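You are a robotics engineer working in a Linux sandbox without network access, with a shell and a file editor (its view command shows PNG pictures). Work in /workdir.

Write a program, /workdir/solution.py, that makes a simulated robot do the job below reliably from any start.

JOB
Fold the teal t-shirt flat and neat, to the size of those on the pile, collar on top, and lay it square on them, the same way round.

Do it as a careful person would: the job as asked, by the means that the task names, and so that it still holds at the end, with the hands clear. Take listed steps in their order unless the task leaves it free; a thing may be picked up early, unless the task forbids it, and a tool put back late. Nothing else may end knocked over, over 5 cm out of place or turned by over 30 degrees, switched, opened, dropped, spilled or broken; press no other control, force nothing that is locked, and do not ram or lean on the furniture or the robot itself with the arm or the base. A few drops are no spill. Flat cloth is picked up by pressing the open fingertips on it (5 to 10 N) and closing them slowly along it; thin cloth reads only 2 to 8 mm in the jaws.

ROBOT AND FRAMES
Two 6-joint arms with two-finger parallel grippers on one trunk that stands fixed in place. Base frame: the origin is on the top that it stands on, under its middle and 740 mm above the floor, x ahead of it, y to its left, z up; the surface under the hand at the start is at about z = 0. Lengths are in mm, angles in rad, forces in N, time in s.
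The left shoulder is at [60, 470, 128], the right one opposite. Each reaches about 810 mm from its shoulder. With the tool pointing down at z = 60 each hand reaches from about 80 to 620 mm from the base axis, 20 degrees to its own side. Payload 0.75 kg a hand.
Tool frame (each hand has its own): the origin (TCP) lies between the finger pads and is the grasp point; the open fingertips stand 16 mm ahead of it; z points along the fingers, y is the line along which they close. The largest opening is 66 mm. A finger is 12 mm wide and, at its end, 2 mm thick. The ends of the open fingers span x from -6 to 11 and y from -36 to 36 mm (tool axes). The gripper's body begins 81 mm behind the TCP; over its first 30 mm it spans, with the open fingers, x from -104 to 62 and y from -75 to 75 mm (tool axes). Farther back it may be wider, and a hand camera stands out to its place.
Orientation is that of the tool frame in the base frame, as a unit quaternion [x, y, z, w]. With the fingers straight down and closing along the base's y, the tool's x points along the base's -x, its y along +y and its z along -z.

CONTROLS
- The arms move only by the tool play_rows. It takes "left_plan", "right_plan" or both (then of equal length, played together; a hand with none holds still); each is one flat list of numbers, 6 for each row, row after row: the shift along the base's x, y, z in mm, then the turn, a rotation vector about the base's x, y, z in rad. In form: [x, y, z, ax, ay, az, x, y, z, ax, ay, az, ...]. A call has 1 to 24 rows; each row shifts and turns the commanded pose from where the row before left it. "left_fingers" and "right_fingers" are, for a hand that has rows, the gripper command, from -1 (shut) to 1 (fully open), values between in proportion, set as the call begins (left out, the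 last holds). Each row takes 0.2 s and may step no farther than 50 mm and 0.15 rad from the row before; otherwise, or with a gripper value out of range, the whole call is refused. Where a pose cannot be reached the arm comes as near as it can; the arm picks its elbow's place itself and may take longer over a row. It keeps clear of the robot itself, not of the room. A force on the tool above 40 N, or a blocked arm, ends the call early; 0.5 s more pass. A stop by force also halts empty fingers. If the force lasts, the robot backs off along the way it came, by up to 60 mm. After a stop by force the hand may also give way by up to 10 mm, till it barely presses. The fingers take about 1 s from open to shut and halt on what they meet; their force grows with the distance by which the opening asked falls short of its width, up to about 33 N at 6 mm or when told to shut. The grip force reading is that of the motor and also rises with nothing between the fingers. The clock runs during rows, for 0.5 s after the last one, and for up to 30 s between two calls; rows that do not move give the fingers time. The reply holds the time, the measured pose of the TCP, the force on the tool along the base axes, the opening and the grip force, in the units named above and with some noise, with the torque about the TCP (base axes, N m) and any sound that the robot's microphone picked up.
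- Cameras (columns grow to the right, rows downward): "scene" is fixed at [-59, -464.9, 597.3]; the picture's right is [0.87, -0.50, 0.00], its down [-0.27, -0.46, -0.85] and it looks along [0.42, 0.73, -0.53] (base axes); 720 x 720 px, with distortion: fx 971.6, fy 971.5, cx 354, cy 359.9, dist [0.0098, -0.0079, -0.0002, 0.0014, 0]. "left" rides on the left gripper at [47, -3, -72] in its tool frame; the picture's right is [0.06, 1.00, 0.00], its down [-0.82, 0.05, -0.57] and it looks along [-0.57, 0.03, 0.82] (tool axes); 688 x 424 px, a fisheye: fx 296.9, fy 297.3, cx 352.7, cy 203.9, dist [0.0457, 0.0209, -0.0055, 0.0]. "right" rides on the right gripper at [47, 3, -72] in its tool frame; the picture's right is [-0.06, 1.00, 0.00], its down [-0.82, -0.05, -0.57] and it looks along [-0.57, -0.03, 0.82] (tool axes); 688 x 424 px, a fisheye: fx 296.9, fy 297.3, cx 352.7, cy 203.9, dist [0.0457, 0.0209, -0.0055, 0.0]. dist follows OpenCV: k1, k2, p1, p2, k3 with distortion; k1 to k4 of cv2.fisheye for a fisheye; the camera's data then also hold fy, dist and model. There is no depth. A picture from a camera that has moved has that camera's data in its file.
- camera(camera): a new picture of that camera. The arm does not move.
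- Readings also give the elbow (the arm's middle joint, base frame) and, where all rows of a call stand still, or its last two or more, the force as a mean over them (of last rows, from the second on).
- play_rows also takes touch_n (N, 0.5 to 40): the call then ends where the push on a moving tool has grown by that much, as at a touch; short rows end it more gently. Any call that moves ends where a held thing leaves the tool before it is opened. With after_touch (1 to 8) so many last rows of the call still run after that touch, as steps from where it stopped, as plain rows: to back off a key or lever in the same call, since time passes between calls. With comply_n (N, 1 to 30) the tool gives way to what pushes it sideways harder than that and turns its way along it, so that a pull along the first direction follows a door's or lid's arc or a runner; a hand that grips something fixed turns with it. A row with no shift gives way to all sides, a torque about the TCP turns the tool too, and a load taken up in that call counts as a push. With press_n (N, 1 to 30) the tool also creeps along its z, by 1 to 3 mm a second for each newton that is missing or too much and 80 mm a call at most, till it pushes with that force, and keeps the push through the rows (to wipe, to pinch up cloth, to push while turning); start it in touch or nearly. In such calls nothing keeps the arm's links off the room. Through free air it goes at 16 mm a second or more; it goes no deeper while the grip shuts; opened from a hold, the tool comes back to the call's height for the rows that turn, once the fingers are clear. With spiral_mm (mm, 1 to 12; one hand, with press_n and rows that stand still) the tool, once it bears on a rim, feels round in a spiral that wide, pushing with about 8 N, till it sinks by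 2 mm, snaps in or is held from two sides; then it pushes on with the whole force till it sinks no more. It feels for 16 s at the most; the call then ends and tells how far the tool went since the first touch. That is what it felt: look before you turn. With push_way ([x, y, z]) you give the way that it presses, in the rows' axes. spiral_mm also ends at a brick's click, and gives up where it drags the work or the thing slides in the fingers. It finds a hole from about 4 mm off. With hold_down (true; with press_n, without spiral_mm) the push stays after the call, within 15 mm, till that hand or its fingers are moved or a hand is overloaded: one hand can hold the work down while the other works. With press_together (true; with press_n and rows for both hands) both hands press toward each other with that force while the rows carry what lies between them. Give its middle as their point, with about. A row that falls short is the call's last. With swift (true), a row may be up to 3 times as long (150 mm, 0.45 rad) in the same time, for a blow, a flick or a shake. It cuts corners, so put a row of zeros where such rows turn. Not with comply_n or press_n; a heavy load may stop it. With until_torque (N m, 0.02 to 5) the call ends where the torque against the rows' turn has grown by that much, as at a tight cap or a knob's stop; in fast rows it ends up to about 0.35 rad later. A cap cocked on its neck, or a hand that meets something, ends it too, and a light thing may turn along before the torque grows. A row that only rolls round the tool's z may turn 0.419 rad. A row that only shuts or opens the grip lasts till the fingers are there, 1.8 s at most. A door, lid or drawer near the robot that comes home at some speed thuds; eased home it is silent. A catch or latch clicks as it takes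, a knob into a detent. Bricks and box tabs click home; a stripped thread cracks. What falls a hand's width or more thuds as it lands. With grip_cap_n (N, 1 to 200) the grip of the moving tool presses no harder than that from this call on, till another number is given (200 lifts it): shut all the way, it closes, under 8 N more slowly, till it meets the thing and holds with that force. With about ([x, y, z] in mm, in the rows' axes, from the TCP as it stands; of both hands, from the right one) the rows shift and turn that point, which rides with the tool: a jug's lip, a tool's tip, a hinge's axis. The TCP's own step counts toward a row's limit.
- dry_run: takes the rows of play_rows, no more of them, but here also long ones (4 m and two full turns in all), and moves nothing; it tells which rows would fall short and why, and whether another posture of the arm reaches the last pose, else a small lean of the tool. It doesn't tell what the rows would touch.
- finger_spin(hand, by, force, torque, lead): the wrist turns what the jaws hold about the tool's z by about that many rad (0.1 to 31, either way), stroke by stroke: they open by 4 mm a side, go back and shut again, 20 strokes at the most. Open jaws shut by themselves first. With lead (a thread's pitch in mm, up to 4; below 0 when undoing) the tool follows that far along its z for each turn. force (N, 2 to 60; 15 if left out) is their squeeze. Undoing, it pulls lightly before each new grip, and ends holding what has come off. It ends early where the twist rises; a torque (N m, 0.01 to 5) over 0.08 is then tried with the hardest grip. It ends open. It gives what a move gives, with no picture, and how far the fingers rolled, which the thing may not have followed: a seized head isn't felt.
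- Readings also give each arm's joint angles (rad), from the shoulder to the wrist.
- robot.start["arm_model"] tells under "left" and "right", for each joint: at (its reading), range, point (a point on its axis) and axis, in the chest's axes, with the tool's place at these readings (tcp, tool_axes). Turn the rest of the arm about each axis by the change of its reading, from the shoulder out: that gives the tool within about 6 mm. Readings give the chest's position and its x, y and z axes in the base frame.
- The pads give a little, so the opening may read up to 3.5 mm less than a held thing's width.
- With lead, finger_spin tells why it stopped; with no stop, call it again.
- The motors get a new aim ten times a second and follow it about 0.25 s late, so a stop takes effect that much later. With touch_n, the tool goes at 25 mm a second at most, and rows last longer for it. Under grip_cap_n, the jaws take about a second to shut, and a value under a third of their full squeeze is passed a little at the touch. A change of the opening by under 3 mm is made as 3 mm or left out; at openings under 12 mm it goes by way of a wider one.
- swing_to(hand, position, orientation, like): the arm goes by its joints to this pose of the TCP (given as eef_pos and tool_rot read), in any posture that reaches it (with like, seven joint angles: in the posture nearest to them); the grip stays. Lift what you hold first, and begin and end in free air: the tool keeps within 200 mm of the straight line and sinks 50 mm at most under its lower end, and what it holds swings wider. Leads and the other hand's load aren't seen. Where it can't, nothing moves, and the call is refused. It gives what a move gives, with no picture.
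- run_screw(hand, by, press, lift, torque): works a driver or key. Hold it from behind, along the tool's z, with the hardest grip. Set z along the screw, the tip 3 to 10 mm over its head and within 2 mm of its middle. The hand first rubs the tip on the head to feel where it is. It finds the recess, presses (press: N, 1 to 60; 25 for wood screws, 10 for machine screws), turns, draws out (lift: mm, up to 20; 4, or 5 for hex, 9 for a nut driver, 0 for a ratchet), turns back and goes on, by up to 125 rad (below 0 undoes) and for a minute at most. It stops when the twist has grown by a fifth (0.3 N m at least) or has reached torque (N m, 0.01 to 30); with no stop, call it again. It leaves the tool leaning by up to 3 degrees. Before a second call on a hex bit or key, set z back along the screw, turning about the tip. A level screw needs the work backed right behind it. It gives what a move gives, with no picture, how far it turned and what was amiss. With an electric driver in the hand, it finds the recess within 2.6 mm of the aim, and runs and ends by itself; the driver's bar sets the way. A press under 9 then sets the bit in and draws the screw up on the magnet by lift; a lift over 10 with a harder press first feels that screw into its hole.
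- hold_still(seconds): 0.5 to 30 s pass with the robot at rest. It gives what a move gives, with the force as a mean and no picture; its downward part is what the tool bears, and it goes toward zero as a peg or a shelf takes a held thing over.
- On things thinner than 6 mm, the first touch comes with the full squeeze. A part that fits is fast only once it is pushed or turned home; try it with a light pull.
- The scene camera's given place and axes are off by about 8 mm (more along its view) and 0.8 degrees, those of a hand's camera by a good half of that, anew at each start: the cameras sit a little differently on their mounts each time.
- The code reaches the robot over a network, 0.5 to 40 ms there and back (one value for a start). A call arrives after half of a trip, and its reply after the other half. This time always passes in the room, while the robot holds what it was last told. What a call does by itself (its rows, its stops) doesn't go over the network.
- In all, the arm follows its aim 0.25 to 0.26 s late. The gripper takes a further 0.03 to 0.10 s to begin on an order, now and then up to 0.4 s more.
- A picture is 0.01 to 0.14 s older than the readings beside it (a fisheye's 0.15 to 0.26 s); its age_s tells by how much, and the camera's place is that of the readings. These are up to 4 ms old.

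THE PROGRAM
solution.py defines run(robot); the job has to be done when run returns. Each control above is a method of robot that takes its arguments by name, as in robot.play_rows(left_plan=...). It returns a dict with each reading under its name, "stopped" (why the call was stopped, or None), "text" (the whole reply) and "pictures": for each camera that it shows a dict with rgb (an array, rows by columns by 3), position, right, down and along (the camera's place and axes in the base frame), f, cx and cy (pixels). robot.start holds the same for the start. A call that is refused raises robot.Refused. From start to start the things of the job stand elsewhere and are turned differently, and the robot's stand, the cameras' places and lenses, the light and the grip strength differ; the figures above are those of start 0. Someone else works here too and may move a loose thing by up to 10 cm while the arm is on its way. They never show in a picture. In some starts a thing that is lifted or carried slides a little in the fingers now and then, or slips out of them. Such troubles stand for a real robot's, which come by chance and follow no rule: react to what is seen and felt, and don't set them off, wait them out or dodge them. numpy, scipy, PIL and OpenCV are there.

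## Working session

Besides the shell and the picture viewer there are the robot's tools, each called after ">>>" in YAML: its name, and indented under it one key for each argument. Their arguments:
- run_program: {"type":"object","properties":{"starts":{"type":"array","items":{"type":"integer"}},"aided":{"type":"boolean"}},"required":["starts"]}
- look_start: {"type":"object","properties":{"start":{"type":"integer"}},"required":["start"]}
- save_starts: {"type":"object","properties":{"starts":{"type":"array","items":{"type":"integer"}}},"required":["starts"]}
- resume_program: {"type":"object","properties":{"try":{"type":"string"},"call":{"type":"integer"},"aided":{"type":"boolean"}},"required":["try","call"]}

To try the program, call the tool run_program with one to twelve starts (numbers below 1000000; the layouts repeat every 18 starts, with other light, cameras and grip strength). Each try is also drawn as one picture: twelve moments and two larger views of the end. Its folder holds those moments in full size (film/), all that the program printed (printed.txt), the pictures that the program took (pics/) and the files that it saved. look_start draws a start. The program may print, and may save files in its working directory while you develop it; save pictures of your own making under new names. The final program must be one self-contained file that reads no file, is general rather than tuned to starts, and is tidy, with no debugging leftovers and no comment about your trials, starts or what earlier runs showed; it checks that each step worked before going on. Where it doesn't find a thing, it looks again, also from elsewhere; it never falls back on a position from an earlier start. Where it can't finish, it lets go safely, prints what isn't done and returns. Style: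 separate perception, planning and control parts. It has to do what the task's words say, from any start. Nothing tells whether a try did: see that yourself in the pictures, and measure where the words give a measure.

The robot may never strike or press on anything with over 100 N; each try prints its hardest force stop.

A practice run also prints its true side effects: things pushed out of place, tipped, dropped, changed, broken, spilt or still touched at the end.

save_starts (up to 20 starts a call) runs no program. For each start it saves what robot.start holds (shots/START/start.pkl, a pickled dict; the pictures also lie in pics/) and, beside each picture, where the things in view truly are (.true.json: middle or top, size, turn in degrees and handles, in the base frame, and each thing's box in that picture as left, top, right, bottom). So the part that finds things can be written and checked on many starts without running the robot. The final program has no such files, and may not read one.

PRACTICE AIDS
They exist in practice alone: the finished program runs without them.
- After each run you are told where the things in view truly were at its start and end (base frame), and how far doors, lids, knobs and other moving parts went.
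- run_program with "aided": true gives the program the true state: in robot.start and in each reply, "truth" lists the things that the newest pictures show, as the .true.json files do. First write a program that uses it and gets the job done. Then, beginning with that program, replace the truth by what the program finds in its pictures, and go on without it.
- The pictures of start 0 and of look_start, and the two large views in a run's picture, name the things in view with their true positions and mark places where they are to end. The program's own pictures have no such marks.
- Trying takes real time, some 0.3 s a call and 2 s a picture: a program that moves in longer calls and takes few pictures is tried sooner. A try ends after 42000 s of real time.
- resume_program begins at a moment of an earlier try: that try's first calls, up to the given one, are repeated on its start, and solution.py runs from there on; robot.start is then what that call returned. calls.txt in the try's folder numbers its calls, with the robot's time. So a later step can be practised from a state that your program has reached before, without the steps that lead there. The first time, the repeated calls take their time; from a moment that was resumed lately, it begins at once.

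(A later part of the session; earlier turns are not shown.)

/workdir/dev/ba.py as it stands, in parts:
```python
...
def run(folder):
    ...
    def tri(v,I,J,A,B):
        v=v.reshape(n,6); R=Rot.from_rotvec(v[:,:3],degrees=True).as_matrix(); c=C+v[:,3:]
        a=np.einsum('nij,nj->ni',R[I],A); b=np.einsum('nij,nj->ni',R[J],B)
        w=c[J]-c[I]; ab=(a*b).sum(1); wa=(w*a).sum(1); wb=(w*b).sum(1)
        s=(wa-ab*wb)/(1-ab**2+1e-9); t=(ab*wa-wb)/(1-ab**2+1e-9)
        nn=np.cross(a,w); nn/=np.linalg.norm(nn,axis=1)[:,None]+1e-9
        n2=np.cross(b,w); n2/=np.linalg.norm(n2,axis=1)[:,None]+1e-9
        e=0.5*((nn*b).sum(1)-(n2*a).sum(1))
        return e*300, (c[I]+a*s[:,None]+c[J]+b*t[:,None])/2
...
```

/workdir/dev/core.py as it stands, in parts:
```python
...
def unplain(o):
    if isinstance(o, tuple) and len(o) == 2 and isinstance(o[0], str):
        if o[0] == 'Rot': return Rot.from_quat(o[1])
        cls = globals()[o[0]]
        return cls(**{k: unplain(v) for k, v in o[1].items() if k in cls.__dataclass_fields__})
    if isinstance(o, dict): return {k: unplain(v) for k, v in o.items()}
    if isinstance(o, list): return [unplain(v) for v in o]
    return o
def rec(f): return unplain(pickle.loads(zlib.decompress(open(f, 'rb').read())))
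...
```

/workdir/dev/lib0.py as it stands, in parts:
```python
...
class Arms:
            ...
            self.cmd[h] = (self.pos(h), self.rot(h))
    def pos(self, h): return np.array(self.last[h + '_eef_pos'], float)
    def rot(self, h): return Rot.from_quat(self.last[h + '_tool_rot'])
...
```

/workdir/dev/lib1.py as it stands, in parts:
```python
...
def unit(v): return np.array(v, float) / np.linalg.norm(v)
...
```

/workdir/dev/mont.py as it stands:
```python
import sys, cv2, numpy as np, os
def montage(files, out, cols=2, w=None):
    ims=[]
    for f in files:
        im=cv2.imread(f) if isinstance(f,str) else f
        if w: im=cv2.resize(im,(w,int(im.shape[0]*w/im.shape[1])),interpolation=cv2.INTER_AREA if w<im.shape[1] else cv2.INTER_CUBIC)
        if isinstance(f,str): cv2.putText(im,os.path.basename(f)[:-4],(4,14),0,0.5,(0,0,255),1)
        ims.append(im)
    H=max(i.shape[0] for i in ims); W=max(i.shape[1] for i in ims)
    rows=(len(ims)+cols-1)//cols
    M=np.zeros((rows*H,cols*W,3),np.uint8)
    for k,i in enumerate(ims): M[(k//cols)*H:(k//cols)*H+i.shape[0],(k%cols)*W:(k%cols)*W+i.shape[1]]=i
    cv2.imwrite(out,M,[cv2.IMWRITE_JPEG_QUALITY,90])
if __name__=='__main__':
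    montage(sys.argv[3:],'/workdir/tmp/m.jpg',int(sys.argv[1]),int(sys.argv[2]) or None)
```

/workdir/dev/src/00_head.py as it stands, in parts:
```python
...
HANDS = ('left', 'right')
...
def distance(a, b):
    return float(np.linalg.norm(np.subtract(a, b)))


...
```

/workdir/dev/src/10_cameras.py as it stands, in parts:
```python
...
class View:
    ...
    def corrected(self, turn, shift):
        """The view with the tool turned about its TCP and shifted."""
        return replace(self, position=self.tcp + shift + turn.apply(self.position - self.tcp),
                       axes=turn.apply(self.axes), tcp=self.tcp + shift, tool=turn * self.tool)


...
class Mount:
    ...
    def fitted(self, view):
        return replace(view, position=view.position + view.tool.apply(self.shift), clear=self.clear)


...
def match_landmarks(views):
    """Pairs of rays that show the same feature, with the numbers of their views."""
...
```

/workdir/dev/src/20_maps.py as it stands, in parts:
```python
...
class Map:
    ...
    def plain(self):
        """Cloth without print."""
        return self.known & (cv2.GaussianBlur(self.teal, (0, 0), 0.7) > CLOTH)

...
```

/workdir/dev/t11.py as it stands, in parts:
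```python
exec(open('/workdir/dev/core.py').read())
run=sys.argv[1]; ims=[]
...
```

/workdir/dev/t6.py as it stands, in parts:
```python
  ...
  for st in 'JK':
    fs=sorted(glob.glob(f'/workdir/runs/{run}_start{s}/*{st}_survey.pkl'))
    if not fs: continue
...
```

View /workdir/tmp/m.jpg

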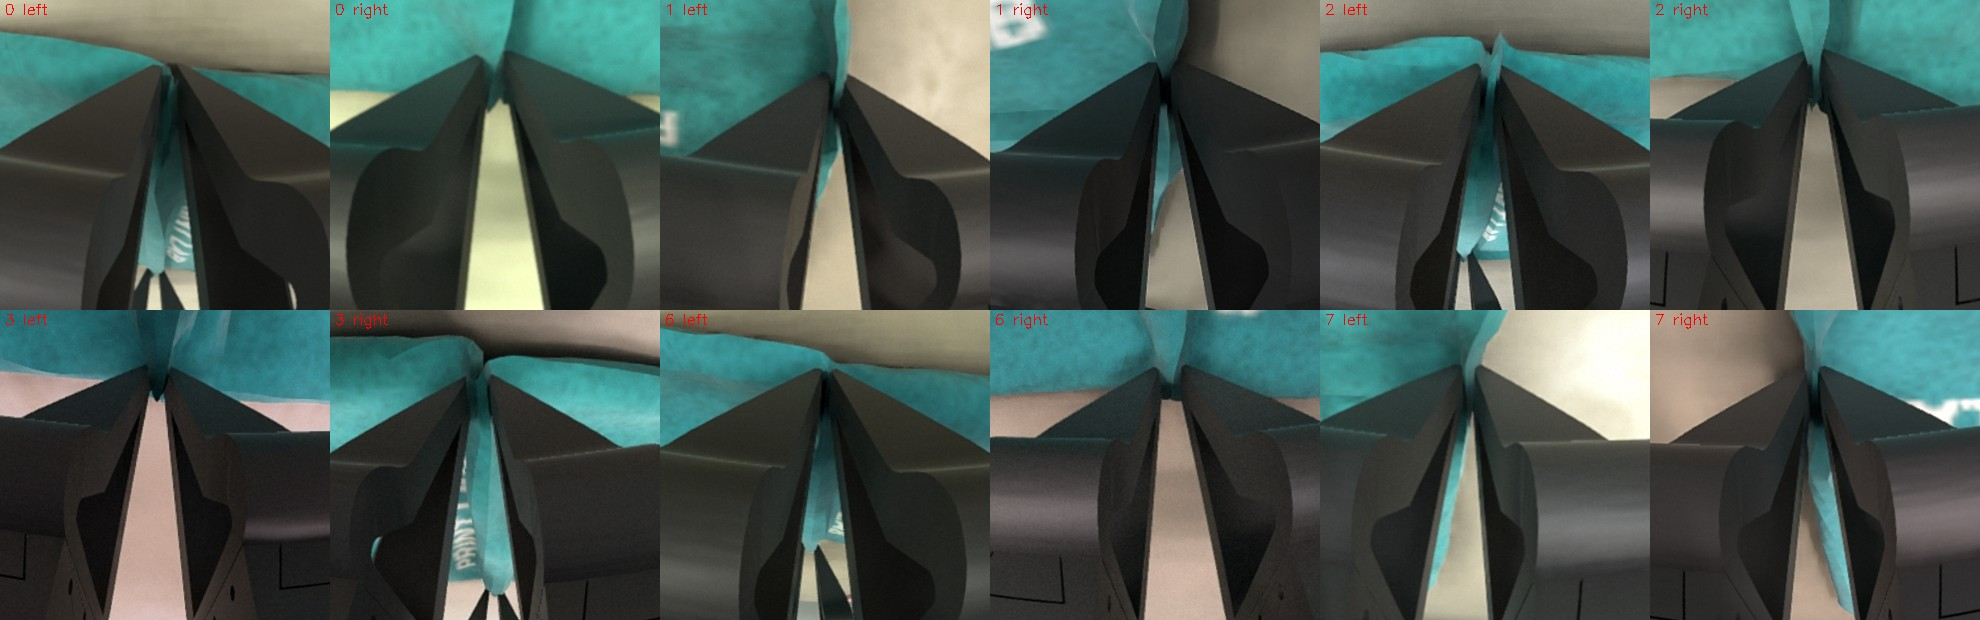

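```bash
cd /workdir
cat > dev/t12.py <<'E'
exec(open('/workdir/dev/core.py').read())
def moves(d):
    out=[]
    with open(d+'/moves.pkl','rb') as f:
        while True:
            try: out.append(pickle.load(f))
            except EOFError: return out
def twists(model,q,chest):
    T=Rot.identity(); t=np.zeros(3); A=[];P=[]
    for j in range(7):
        a=np.array(model['axis'][j]); p=np.array(model['point'][j])
        if j==2: continue
        A.append(T.apply(a)); P.append(T.apply(p)+t+chest)
        R=Rot.from_rotvec(unit(a)*(q[j]-model['at'][j])); t=t+T.apply(p-R.apply(p)); T=T*R
    return np.array(A),np.array(P),T.apply(model['tcp'])+t+chest
def load(s,run='009'):
    D=f'/workdir/runs/{run}_start{s}'; mv=moves(D); a=rec(D+'/003_A_survey.pkl'); mounts=a['mounts']
    views=[mounts[v.hand].fitted(v) for v in rec(D+'/001__first.pkl')['data'][0]]
    later=rec(D+'/002__pile.pkl')['data'][0]+a['data'][0]+[rec(f)['data'][0] for f in sorted(glob.glob(D+'/*A_aim.pkl'))]
    for v in later: views.append(v.corrected(a['turn'][v.hand].inv(),-a['place'][v.hand]))
    TW=[]
    for v in views:
        r=min((m[2] for m in mv),key=lambda r:distance(r[v.hand+'_eef_pos'],v.tcp))
        key=[k for k in r if k.startswith(v.hand+'_joint')][0]
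        TW.append(twists(mv[0][2]['arm_model'][v.hand],r[key],np.array([0,0,128.])))
    return views,TW,a
if __name__=='__main__':
  for s in sys.argv[1:]:
    views,TW,a=load(s); pairs=match_landmarks(views)
    pickle.dump((plain([replace(v,rgb=None,clear=None) for v in views]),TW,pairs),open(f'/workdir/tmp/ba{s}.pkl','wb'))
    print(s,len(pairs[0]),np.round([distance(t[2],v.tcp) for t,v in zip(TW,views)],1).max())
E
(python3 dev/t12.py 0 1 2 3 4 6 & python3 dev/t12.py 7 9 11 13 16; wait)
cat > dev/t13.py <<'E'
exec(open('/workdir/dev/core.py').read())
def fit(s,model,per=(0.01,0.01),x0=None):
    views,TW,(first,second,ra,rb)=pickle.load(open(f'/workdir/tmp/ba{s}.pkl','rb')); views=unplain(views); n=len(views)
    owner=np.array([HANDS.index(v.hand) for v in views]); eye0=np.array([v.position for v in views])
    B=[]  # per view: k x 6 (rotvec deg, eye shift)
    for v,(A,P,_) in zip(views,TW):
        def tw(a,p,sd): return np.r_[a*sd,np.cross(np.radians(a*sd),v.position-p)]
        I=np.eye(3); T=v.tool.apply(I)
        mount=[tw(a,v.position,0.5) for a in T]
        if model==0: b=[tw(a,v.tcp,4) for a in I]+[np.r_[0,0,0,a*2] for a in I]
        if model==1: b=[tw(a,p,sd) for a,p,sd in zip(A,P,(1,1,1,2.5,2.5,2.5))]+mount
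        if model==2: b=[tw(a,p if j<3 else v.tcp,sd) for j,(a,p,sd) in enumerate(zip(A,P,(.5,.5,.5,2.5,2.5,2.5)))]+mount
        if model==3: b=[tw(a,v.tcp,4) for a in I]+[np.r_[0,0,0,a*2] for a in I]+mount+[tw(a,p,sd) for a,p,sd in zip(A,P,(.5,.5,.5,1,1,1))]
        B.append(b)
    B=np.array(B); k=B.shape[1]; sp=np.repeat(per,3)
    def err(x): return np.einsum('nk,nkj->nj',x[:2*k].reshape(2,k)[owner],B)+(x[2*k:].reshape(n,6)*sp if len(x)>2*k else 0)
    def miss(x):
        e=err(x); R=Rot.from_rotvec(e[:,:3],degrees=True).as_matrix(); eye=eye0+e[:,3:]
        a,b=np.einsum('nij,nj->ni',R[first],ra),np.einsum('nij,nj->ni',R[second],rb); base=eye[second]-eye[first]
        return 150*((unit(np.cross(a,base))*b).sum(1)-(unit(np.cross(b,base))*a).sum(1))
    def res(x,sc): m=miss(x); return np.r_[1.5*np.sign(m)*np.sqrt(np.log1p((m/sc)**2)),x]
    x=np.zeros(2*k+(6*n if per[0]>.02 else 0))
    for sc in (10,4,2,1): x=least_squares(res,x,args=(sc,),max_nfev=15).x
    return np.median(abs(miss(x))),x,err(x),k
if __name__=='__main__':
  for s in sys.argv[1:]:
    r=[fit(s,m) for m in range(4)]
    print(s,[round(float(a[0]),2) for a in r],(r[1][1].reshape(2,-1)*[1,1,1,2.5,2.5,2.5,.5,.5,.5])[:,:6].ravel())
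E
(python3 dev/t13.py 0 1 2 3 4 6 & python3 dev/t13.py 7 9 11 13 16; wait)
```

```text
Traceback (most recent call last):
  File "/workdir/dev/t12.py", line 30, in <module>
    pickle.dump((plain([replace(v,rgb=None,clear=None) for v in views]),TW,pairs),open(f'/workdir/tmp/ba{s}.pkl','wb'))
                 ^^^^^
NameError: name 'plain' is not defined. Did you mean: 'unplain'?
Traceback (most recent call last):
  File "/workdir/dev/t12.py", line 30, in <module>
    pickle.dump((plain([replace(v,rgb=None,clear=None) for v in views]),TW,pairs),open(f'/workdir/tmp/ba{s}.pkl','wb'))
                 ^^^^^
NameError: name 'plain' is not defined. Did you mean: 'unplain'?
Traceback (most recent call last):
  File "/workdir/dev/t13.py", line 27, in <module>
    r=[fit(s,m) for m in range(4)]
       ~~~^^^^^
  File "/workdir/dev/t13.py", line 3, in fit
    views,TW,(first,second,ra,rb)=pickle.load(open(f'/workdir/tmp/ba{s}.pkl','rb')); views=unplain(views); n=len(views)
                                              ~~~~^^^^^^^^^^^^^^^^^^^^^^^^^^^^^^^^
FileNotFoundError: [Errno 2] No such file or directory: '/workdir/tmp/ba0.pkl'
Traceback (most recent call last):
  File "/workdir/dev/t13.py", line 27, in <module>
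    r=[fit(s,m) for m in range(4)]
       ~~~^^^^^
  File "/workdir/dev/t13.py", line 3, in fit
    views,TW,(first,second,ra,rb)=pickle.load(open(f'/workdir/tmp/ba{s}.pkl','rb')); views=unplain(views); n=len(views)
                                              ~~~~^^^^^^^^^^^^^^^^^^^^^^^^^^^^^^^^
FileNotFoundError: [Errno 2] No such file or directory: '/workdir/tmp/ba7.pkl'
```

```bash
cd /workdir && ls dev dev/src && wc -l dev/src/* dev/e9.py dev/debug.py
```

```text
dev:
ba.py
boxcal.py
build.sh
cal2.py
core.py
debug.py
dist.py
e1.py
e2.py
e3.py
e4.py
e5.py
e8.py
e9.py
fake.py
fake2.py
grid.py
lib0.py
lib1.py
mont.py
src
t1.py
t10.py
t11.py
t12.py
t13.py
t2.py
t3.py
t4.py
t5.py
t6.py
t7.py
t8.py
t9.py
tv.py

dev/src:
00_head.py
10_cameras.py
20_maps.py
30_planning.py
35_handlings.py
40_control.py
45_skills.py
   85 dev/src/00_head.py
  154 dev/src/10_cameras.py
  249 dev/src/20_maps.py
  215 dev/src/30_planning.py
  145 dev/src/35_handlings.py
   69 dev/src/40_control.py
  134 dev/src/45_skills.py
   29 dev/e9.py
   72 dev/debug.py
 1152 total
```

```bash
cd /workdir && cat dev/src/00_head.py dev/src/10_cameras.py dev/src/20_maps.py
```

```text
"""Fold the crumpled t-shirt like those on the pile and lay it on them.

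Lengths are in mm, angles in degrees, all in the base frame unless said otherwise.
"""
import itertools
import math
from dataclasses import dataclass, field, replace

import cv2
import numpy as np
from scipy import ndimage
from scipy.optimize import least_squares
from scipy.spatial.transform import Rotation as Rot

HANDS = ('left', 'right')
TIP = 16.0  # the fingertips stand this far ahead of the TCP
UP = np.array([0.0, 0.0, 1.0])


class Trouble(Exception):
    """A step did not work out; the job goes on from a new look."""


def unit(v):
    return np.asarray(v, float) / (np.linalg.norm(v, axis=-1, keepdims=True) + 1e-9)


def heading(v):
    return math.degrees(math.atan2(v[1], v[0]))


def towards(angle):
    return np.array([math.cos(math.radians(angle)), math.sin(math.radians(angle))])


def left_of(v):
    return np.array([-v[1], v[0]])


def wrap(angle):
    return (angle + 180) % 360 - 180


def distance(a, b):
    return float(np.linalg.norm(np.subtract(a, b)))


@dataclass
class Frame:
    """A place and a direction on the table: a ahead along it, b to its left."""
    origin: np.ndarray
    angle: float

    @property
    def ahead(self):
        return towards(self.angle)

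    @property
    def left(self):
        return left_of(self.ahead)

    def point(self, a, b=0.0):
        return self.origin + np.multiply.outer(a, self.ahead) + np.multiply.outer(b, self.left)

    def local(self, points):
        return (np.asarray(points)[..., :2] - self.origin) @ np.c_[self.ahead, self.left]


@dataclass
class Pile:
    """The top shirt of the pile; its frame lies in its middle and points to the collar."""
    frame: Frame
    length: float
    width: float
    top: float
    look: np.ndarray = None


@dataclass
class Room:
    """What is known of the surroundings; the wall's frame lies at its foot and points into it."""
    table: float = 0.0
    wall: Frame = field(default_factory=lambda: Frame(np.array([530.0, 0.0]), 0.0))
    pile: Pile = None


# ---------------------------------------------------------------- perception: cameras

FINGER_CORNERS = np.array([[6.0, -33.5, TIP], [6.0, 33.5, TIP]])  # of the open fingers, in tool axes
LENS_RADIUS = 330.0  # px
CLOTH = 0.17  # the shirt's teal lies about 0.4 above the table's


@dataclass
class View:
    """A hand camera's picture, with the camera's pose and the tool's."""
    hand: str
    rgb: np.ndarray
    position: np.ndarray
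    axes: np.ndarray
    lens: dict
    tcp: np.ndarray
    tool: Rot
    clear: np.ndarray = None

    @classmethod
    def of(cls, hand, picture, tcp, tool):
        lens = {k: picture[k] for k in ('f', 'fy', 'cx', 'cy', 'dist')}
        axes = np.array([picture[k] for k in ('right', 'down', 'along')])
        return cls(hand, picture['rgb'], np.array(picture['position']), axes, lens, tcp, tool)

    def pixels(self, points):
        x, y, z = np.moveaxis((points - self.position) @ self.axes.T, -1, 0)
        out = np.hypot(x, y) + 1e-9
        angle = np.minimum(np.arctan2(out, z), 1.4)
        scale = angle * np.polyval(np.r_[self.lens['dist'][::-1], 1], angle ** 2) / out
        return np.stack([self.lens['f'] * x * scale + self.lens['cx'], self.lens['fy'] * y * scale + self.lens['cy']], -1)

    def sample(self, image, points):
        uv = self.pixels(points).astype(np.float32)
        return cv2.remap(image, uv[..., 0], uv[..., 1], cv2.INTER_LINEAR)

    def corrected(self, turn, shift):
        """The view with the tool turned about its TCP and shifted."""
        return replace(self, position=self.tcp + shift + turn.apply(self.position - self.tcp),
                       axes=turn.apply(self.axes), tcp=self.tcp + shift, tool=turn * self.tool)


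@dataclass
class Mount:
    """How a camera sits on its hand: its shift in tool axes, the pixels that the fingers leave free, its tint."""
    shift: np.ndarray
    clear: np.ndarray
    tint: float

    def fitted(self, view):
        return replace(view, position=view.position + view.tool.apply(self.shift), clear=self.clear)


def tealness(rgb):
    red, green = rgb[..., 0].astype(np.float32), rgb[..., 1].astype(np.float32)
    return (green - red) / (green + red + 15)


def find_mount(views):
    """Measures the mount by the fingertips: they are what stays dark in all views of one camera."""
    first = views[0]
    greens = [cv2.GaussianBlur(v.rgb[..., 1].astype(np.float32), (0, 0), 0.7) for v in views]
    light = np.max([g / np.median(g[20:260, 270:440]) for g in greens], 0)
    corners = first.tcp + first.tool.apply(FINGER_CORNERS)
    row, col = np.indices(light.shape)
    clear = (np.hypot(col - first.lens['cx'], row - first.lens['cy']) < LENS_RADIUS).astype(np.uint8)
    seen = []
    for (u, v), outward in zip(first.pixels(corners), (-1, 1)):
        near = np.hypot(col - u - 10 * outward, row - v - 10) < 48
        level = np.mean(np.percentile(light[near], [12, 60]))
        labels, _ = ndimage.label(ndimage.binary_opening(near & (light < level), iterations=1))
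        finger = labels == 1 + np.argmax(np.bincount(labels.ravel())[1:])
        reach = np.where(finger, -row - 0.7 * outward * col, -np.inf)
        corner = np.array(np.unravel_index(reach.argmax(), reach.shape)[::-1], float)
        seen.append(corner)
        outline = np.array([[-5, -6], [-10, 28], [38, 300], [400, 300], [400, 48], [145, 46]]) * [outward, 1] + corner
        cv2.fillPoly(clear, [outline.astype(np.int32)], 0)

    def misses(shift):
        return np.r_[(first.pixels(corners - first.tool.apply(shift)) - seen).ravel(), shift / 4]

    table = np.concatenate([tealness(v.rgb)[20:260, 270:440].ravel() for v in views])
    return Mount(least_squares(misses, np.zeros(3)).x, clear, float(np.median(table[table < 0.12])))


def landmarks(view, height=30.0):
    """Small features of a view, as their rough places and their descriptors."""
    chart = Chart.around(Frame(np.array([250.0, 0.0]), 0.0), 720, 1000, 1.0)
    points = chart.points(height)
    grey = view.sample(cv2.cvtColor(view.rgb, cv2.COLOR_RGB2GRAY), points)
    usable = cv2.erode(view.sample(view.clear, points), np.ones((9, 9)))
    sift = cv2.SIFT_create(contrastThreshold=0.008)
    spots = list({(round(k.pt[0]), round(k.pt[1])): k for k in sift.detect(grey, usable)}.values())
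    for spot in spots:
        spot.angle = 0
    spots, descriptors = sift.compute(grey, spots)
    places = chart.place(np.array([k.pt[::-1] for k in spots]).reshape(-1, 2))
    return np.c_[places, np.full(len(places), height)], descriptors


def match_landmarks(views):
    """Pairs of rays that show the same feature, with the numbers of their views."""
    found = [landmarks(v) for v in views]
    pairs = []
    for (i, (places_i, looks_i)), (j, (places_j, looks_j)) in itertools.combinations(enumerate(found), 2):
        if distance(views[i].position, views[j].position) < 50 or min(len(places_i), len(places_j)) < 2:
            continue
        for best, second in cv2.BFMatcher().knnMatch(looks_i, looks_j, k=2):
            a, b = places_i[best.queryIdx], places_j[best.trainIdx]
            if best.distance < 0.7 * second.distance and distance(a, b) < 110:
                pairs.append((i, j, unit(a - views[i].position), unit(b - views[j].position)))
    return [np.array(column) for column in zip(*pairs)]


def adjust_views(views):
    """Finds the error of each arm's readings that makes its views agree.

    Gives hand -> (turn, shift), the corrected views and the places of the features.
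    """
    pairs = match_landmarks(views)
    if not pairs or len(pairs[0]) < 40:
        raise Trouble('the views have too little in common')
    first, second, rays_a, rays_b = pairs
    owner = np.array([HANDS.index(v.hand) for v in views])
    tcp, lever = np.array([v.tcp for v in views]), np.array([v.position - v.tcp for v in views])
    spread = np.array([[4.0] * 3 + [2.0] * 3] * 2 + [[0.5] * 3 + [1.5] * 3] * len(views))

    def errors(x):
        e = x.reshape(-1, 6) * spread
        return e[:2], e[owner] + e[2:]

    def cross_rays(x):
        e = errors(x)[1]
        turn = Rot.from_rotvec(e[:, :3], degrees=True)
        eye, turn = tcp + turn.apply(lever) + e[:, 3:], turn.as_matrix()
        a, b = np.einsum('nij,nj->ni', turn[first], rays_a), np.einsum('nij,nj->ni', turn[second], rays_b)
        base = eye[second] - eye[first]
        miss = 150 * ((unit(np.cross(a, base)) * b).sum(1) - (unit(np.cross(b, base)) * a).sum(1))
        cos = (a * b).sum(1)
        depth = ((base * a).sum(1) - cos * (base * b).sum(1)) / (1 - cos ** 2 + 1e-9)
        return miss, eye[first] + a * depth[:, None]

    def residuals(x, scale):
        miss = cross_rays(x)[0]
        return np.r_[1.5 * np.sign(miss) * np.sqrt(np.log1p((miss / scale) ** 2)), x]

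    x = np.zeros(spread.size)
    for scale in (10, 4, 2, 1, 0.6):
        x = least_squares(residuals, x, args=(scale,), max_nfev=15).x
    miss, places = cross_rays(x)
    of_hands, of_views = ([(Rot.from_rotvec(e[:3], degrees=True), e[3:]) for e in part] for part in errors(x))
    return dict(zip(HANDS, of_hands)), [v.corrected(*e) for v, e in zip(views, of_views)], places[abs(miss) < 1]


# ---------------------------------------------------------------- perception: the table from above

@dataclass
class Chart:
    """A grid over the table; its rows run back from the frame's origin, its columns to the right."""
    frame: Frame
    shape: tuple
    cell: float

    @classmethod
    def around(cls, frame, length, width, cell):
        shape = int(length / cell) | 1, int(width / cell) | 1
        return cls(Frame(frame.point(shape[0] // 2 * cell, shape[1] // 2 * cell), frame.angle), shape, cell)

    def place(self, index):
        return self.frame.point(-self.cell * index[..., 0], -self.cell * index[..., 1])

    def points(self, height=None):
        flat = self.place(np.moveaxis(np.indices(self.shape), 0, -1))
        return flat if height is None else np.dstack([flat, np.full(self.shape, height)])

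    def sample(self, image, points):
        index = (-self.frame.local(points) / self.cell).astype(np.float32)
        values = ndimage.map_coordinates(image.astype(np.float32), np.moveaxis(index, -1, 0).reshape(2, -1), order=1)
        return values.reshape(index.shape[:-1])

    def disc(self, radius):
        size = int(2 * radius / self.cell) | 1
        return cv2.getStructuringElement(cv2.MORPH_ELLIPSE, (size, size))


@dataclass
class Map:
    """A chart filled from pictures: their colours, how teal they are, and where anything was seen."""
    chart: Chart
    rgb: np.ndarray
    teal: np.ndarray
    known: np.ndarray

    @property
    def plain(self):
        """Cloth without print."""
        return self.known & (cv2.GaussianBlur(self.teal, (0, 0), 0.7) > CLOTH)

    @property
    def cloth(self):
        """Cloth, with the print on it."""
        return ndimage.binary_fill_holes(cv2.morphologyEx(self.plain.astype(np.uint8), cv2.MORPH_OPEN, self.chart.disc(1.5)))

    @property
    def ink(self):
        return self.cloth & self.known & (self.teal < CLOTH)


def hide_pile(view, room):
    """The view's clear pixels without those that the pile covers."""
    pile, clear = room.pile, view.clear.copy()
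    a, b = pile.length / 2 + 14, pile.width / 2 + 14
    steps = np.linspace(-1, 1, 7)
    rim = np.concatenate([pile.frame.point(a * steps, s * b) for s in (-1, 1)] +
                         [pile.frame.point(s * a, b * steps) for s in (-1, 1)])
    box = np.concatenate([np.c_[rim, np.full(len(rim), z)] for z in (room.table, pile.top)])
    box = box[unit(box - view.position) @ view.axes[2] > 0.25]
    if len(box) > 2:
        cv2.fillConvexPoly(clear, cv2.convexHull(view.pixels(box).astype(np.int32)), 0)
    return clear


def draw_map(views, mounts, chart, height, room=None):
    """Each cell is taken from the view that sees it most steeply; with room, the pile and the wall are left out."""
    points = chart.points(height)
    rgb, teal, best = np.zeros(chart.shape + (3,), np.uint8), np.zeros(chart.shape, np.float32), np.zeros(chart.shape)
    for view in views:
        clear = hide_pile(view, room) if room else view.clear
        steep = unit(view.position - points)[..., 2] * (view.sample(clear * 255, points) > 250)
        take = steep > best
        best[take] = steep[take]
        rgb[take] = view.sample(view.rgb, points)[take]
        teal[take] = tealness(rgb[take]) - mounts[view.hand].tint
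    known = best > 0.3
    if room:
        known &= room.wall.local(points)[..., 0] < 5
    return Map(chart, rgb, teal * known, known)


def blob(mask, seed=None):
    """The connected part of mask that is largest, or that holds most of seed."""
    labels, count = ndimage.label(mask)
    sizes = np.bincount(labels[mask if seed is None else mask & seed], minlength=count + 1)
    if not sizes.any():
        raise Trouble('no cloth in view')
    return labels == sizes.argmax()


def find_wall(table_map):
    """The foot of the partition: the straight line beyond which the table's colour turns darker and bluer."""
    rgb = cv2.GaussianBlur(table_map.rgb.astype(np.float32), (0, 0), 1) + 10
    blue = np.log(rgb[..., 2]) - 2 * np.log(rgb[..., 0])
    usable = cv2.erode((table_map.known & (table_map.teal < 0.25)).astype(np.uint8), table_map.chart.disc(6))
    ahead, along = np.meshgrid(np.arange(460.0, 720, 2), np.arange(-400.0, 450, 5), indexing='ij')
    best = (0.0, None)
    for angle in np.arange(-20, 20.1, 0.5):
        points = Frame(np.zeros(2), angle).point(ahead, along)
        value, valid = table_map.chart.sample(blue, points), table_map.chart.sample(usable, points) > 0.99
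        step = (np.clip(value[5:] - value[:-5], -0.4, 0.4) * (valid[5:] & valid[:-5])).sum(1)
        if step.max() > best[0]:
            best = step.max(), Frame(towards(angle) * (ahead[step.argmax(), 0] + 5), angle)
    return best[1] if best[0] > 4 else None


def spread_of(mask, chart, frame):
    """Back, front, right and left edge of mask in frame; a side is where most of its length lies."""
    a, b = frame.local(chart.place(np.argwhere(mask))).T
    back, front = np.percentile(a, [0.3, 99.7])
    middle = (a > back + 0.2 * (front - back)) & (a < front - 0.2 * (front - back))
    right, left = np.percentile(b[middle], [1, 99]) + np.array([-0.01, 0.01]) * np.ptp(b[middle])
    return back, front, right, left


def find_print_spot(table_map):
    """Where most ink lies together, and how much of it, in square mm."""
    cell = table_map.chart.cell
    ink = cv2.boxFilter(table_map.ink.astype(np.float32), -1, (int(130 / cell),) * 2, normalize=False)
    ink = cv2.GaussianBlur(ink, (0, 0), 15 / cell)
    return table_map.chart.place(np.array(np.unravel_index(ink.argmax(), ink.shape))), ink.max() * cell ** 2


def find_folded(top_map, top):
    """The folded shirt whose print shows whole; the print lies off its middle, away from the collar."""
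    chart = top_map.chart
    spot, amount = find_print_spot(top_map)
    if amount < 1800:
        raise Trouble('no folded shirt in view')
    ink = top_map.ink & (np.linalg.norm(chart.points() - spot, axis=-1) < 95)
    cloth = top_map.cloth.astype(np.uint8)
    core = blob(cv2.morphologyEx(cloth, cv2.MORPH_OPEN, chart.disc(45)) > 0, ink)
    shirt = blob((cv2.dilate(core.astype(np.uint8), chart.disc(26)) & cloth) > 0, ink)
    points = chart.place(np.argwhere(shirt))
    middle = points.mean(0)
    rough = heading(middle - chart.place(np.argwhere(ink)).mean(0))

    def symmetry(angle):
        frame = Frame(middle, angle)
        a, b = frame.local(points[::3]).T
        return chart.sample(shirt, frame.point(a, -b)).sum()

    frame = Frame(middle, max(rough + np.arange(-20, 20.1, 0.5), key=symmetry))
    back, front, right, left = spread_of(shirt, chart, frame)
    frame = Frame(frame.point((back + front) / 2, (right + left) / 2), frame.angle)
    look = chart.sample(ink, Chart.around(frame, front - back, left - right, LOOK_CELL).points())
    return Pile(frame, front - back, left - right, top, look)


LOOK_CELL = 2.0


def find_chest(table_map, pile):
    """Where the face of the pile's top shirt lies on this shirt, by their prints, and how well they match (0 to 1)."""
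    spot, amount = find_print_spot(table_map)
    if amount < 500:
        return None, 0.0
    ink = cv2.GaussianBlur(table_map.ink.astype(np.float32), (0, 0), 2 / table_map.chart.cell)
    model = cv2.GaussianBlur(pile.look, (0, 0), 2 / LOOK_CELL)

    def match(angle):
        chart = Chart.around(Frame(spot, angle), pile.length + 200, pile.width + 140, LOOK_CELL)
        scores = cv2.matchTemplate(table_map.chart.sample(ink, chart.points()), model, cv2.TM_CCORR)
        index = np.array(np.unravel_index(scores.argmax(), scores.shape)) + np.array(model.shape) // 2
        return scores.max() / (model ** 2).sum(), Frame(chart.place(index), wrap(angle))

    rough = max(map(match, np.arange(0, 360, 6.0)), key=lambda m: m[0])[1].angle
    score, frame = max(map(match, rough + np.arange(-5, 5.1, 1)), key=lambda m: m[0])
    return frame, float(score)


@dataclass
class Shirt:
    """The loose shirt as it lies."""
    map: Map
    mask: np.ndarray

    @classmethod
    def on(cls, table_map):
        mask = blob(table_map.cloth)
        if mask.sum() * table_map.chart.cell ** 2 < 8000:
            raise Trouble('the shirt is not in view')
        return cls(table_map, mask)

    @property
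    def points(self):
        return self.map.chart.place(np.argwhere(self.mask))

    @property
    def area(self):
        return self.mask.sum() * self.map.chart.cell ** 2

    def extreme(self, direction, near=None, radius=np.inf):
        points = self.points
        if near is not None:
            points = points[np.linalg.norm(points - near, axis=1) < radius]
        if not len(points):
            raise Trouble('no cloth where a corner should be')
        reach = points @ direction
        return points[reach > reach.max() - 2].mean(0)

    def edge(self, near, outward, radius):
        """Where the line through near leaves the cloth in the direction outward."""
        line = near + np.arange(-radius, radius, 0.5)[:, None] * outward
        inside = np.flatnonzero(self.map.chart.sample(self.mask, line) > 0.5)
        if not len(inside) or inside[-1] == len(line) - 1:
            raise Trouble('no edge where one should be')
        return line[inside[-1]]

    def lobe(self, corner, radius=30.0):
        points = self.points
        return points[np.linalg.norm(points - corner, axis=1) < radius].mean(0)

    def corners(self):
        """The sharper corners of its convex hull."""
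        hull = cv2.approxPolyDP(cv2.convexHull(self.points.astype(np.float32)), 9, True)
        return hull[:, 0].astype(float)


def find_sleeve_ends(shirt):
    """In a heap the sleeves trail to either side of the chest, which the print marks."""
    chart = shirt.map.chart
    ink = cv2.morphologyEx(shirt.mask.astype(np.uint8), cv2.MORPH_CLOSE, chart.disc(5)) & (shirt.map.teal < CLOTH) > 0
    if ink.sum() * chart.cell ** 2 < 60:
        return None
    trail = heading(shirt.points.mean(0) - np.median(chart.place(np.argwhere(ink)), 0))
    return [shirt.lobe(shirt.extreme(towards(trail + side))) for side in (-65, 65)]


def find_shift(before, now):
    """How far the cloth in the close map now lies from where the map before has it, and the part that still differs."""
    margin = 45
    chart = now.chart
    wide = Chart(Frame(chart.frame.point(margin, margin), chart.frame.angle),
                 tuple(n + 2 * int(margin / chart.cell) for n in chart.shape), chart.cell)
    was_known = before.chart.sample(before.known, wide.points())
    was = before.chart.sample(before.plain, wide.points()) * was_known
    cloth, bare = now.plain.astype(np.float32), (now.known & ~now.plain).astype(np.float32)
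    differ = cv2.matchTemplate(was, bare, cv2.TM_CCORR) + cv2.matchTemplate(was_known - was, cloth, cv2.TM_CCORR)
    differ /= np.maximum(cv2.matchTemplate(was_known, cloth + bare, cv2.TM_CCORR), 1)
    shifts = np.moveaxis(np.indices(differ.shape), 0, -1) * chart.cell - margin
    index = np.unravel_index((differ + 2e-5 * (shifts ** 2).sum(-1)).argmin(), differ.shape)
    return Frame(np.zeros(2), chart.frame.angle).point(*shifts[index]), float(differ[index])
```

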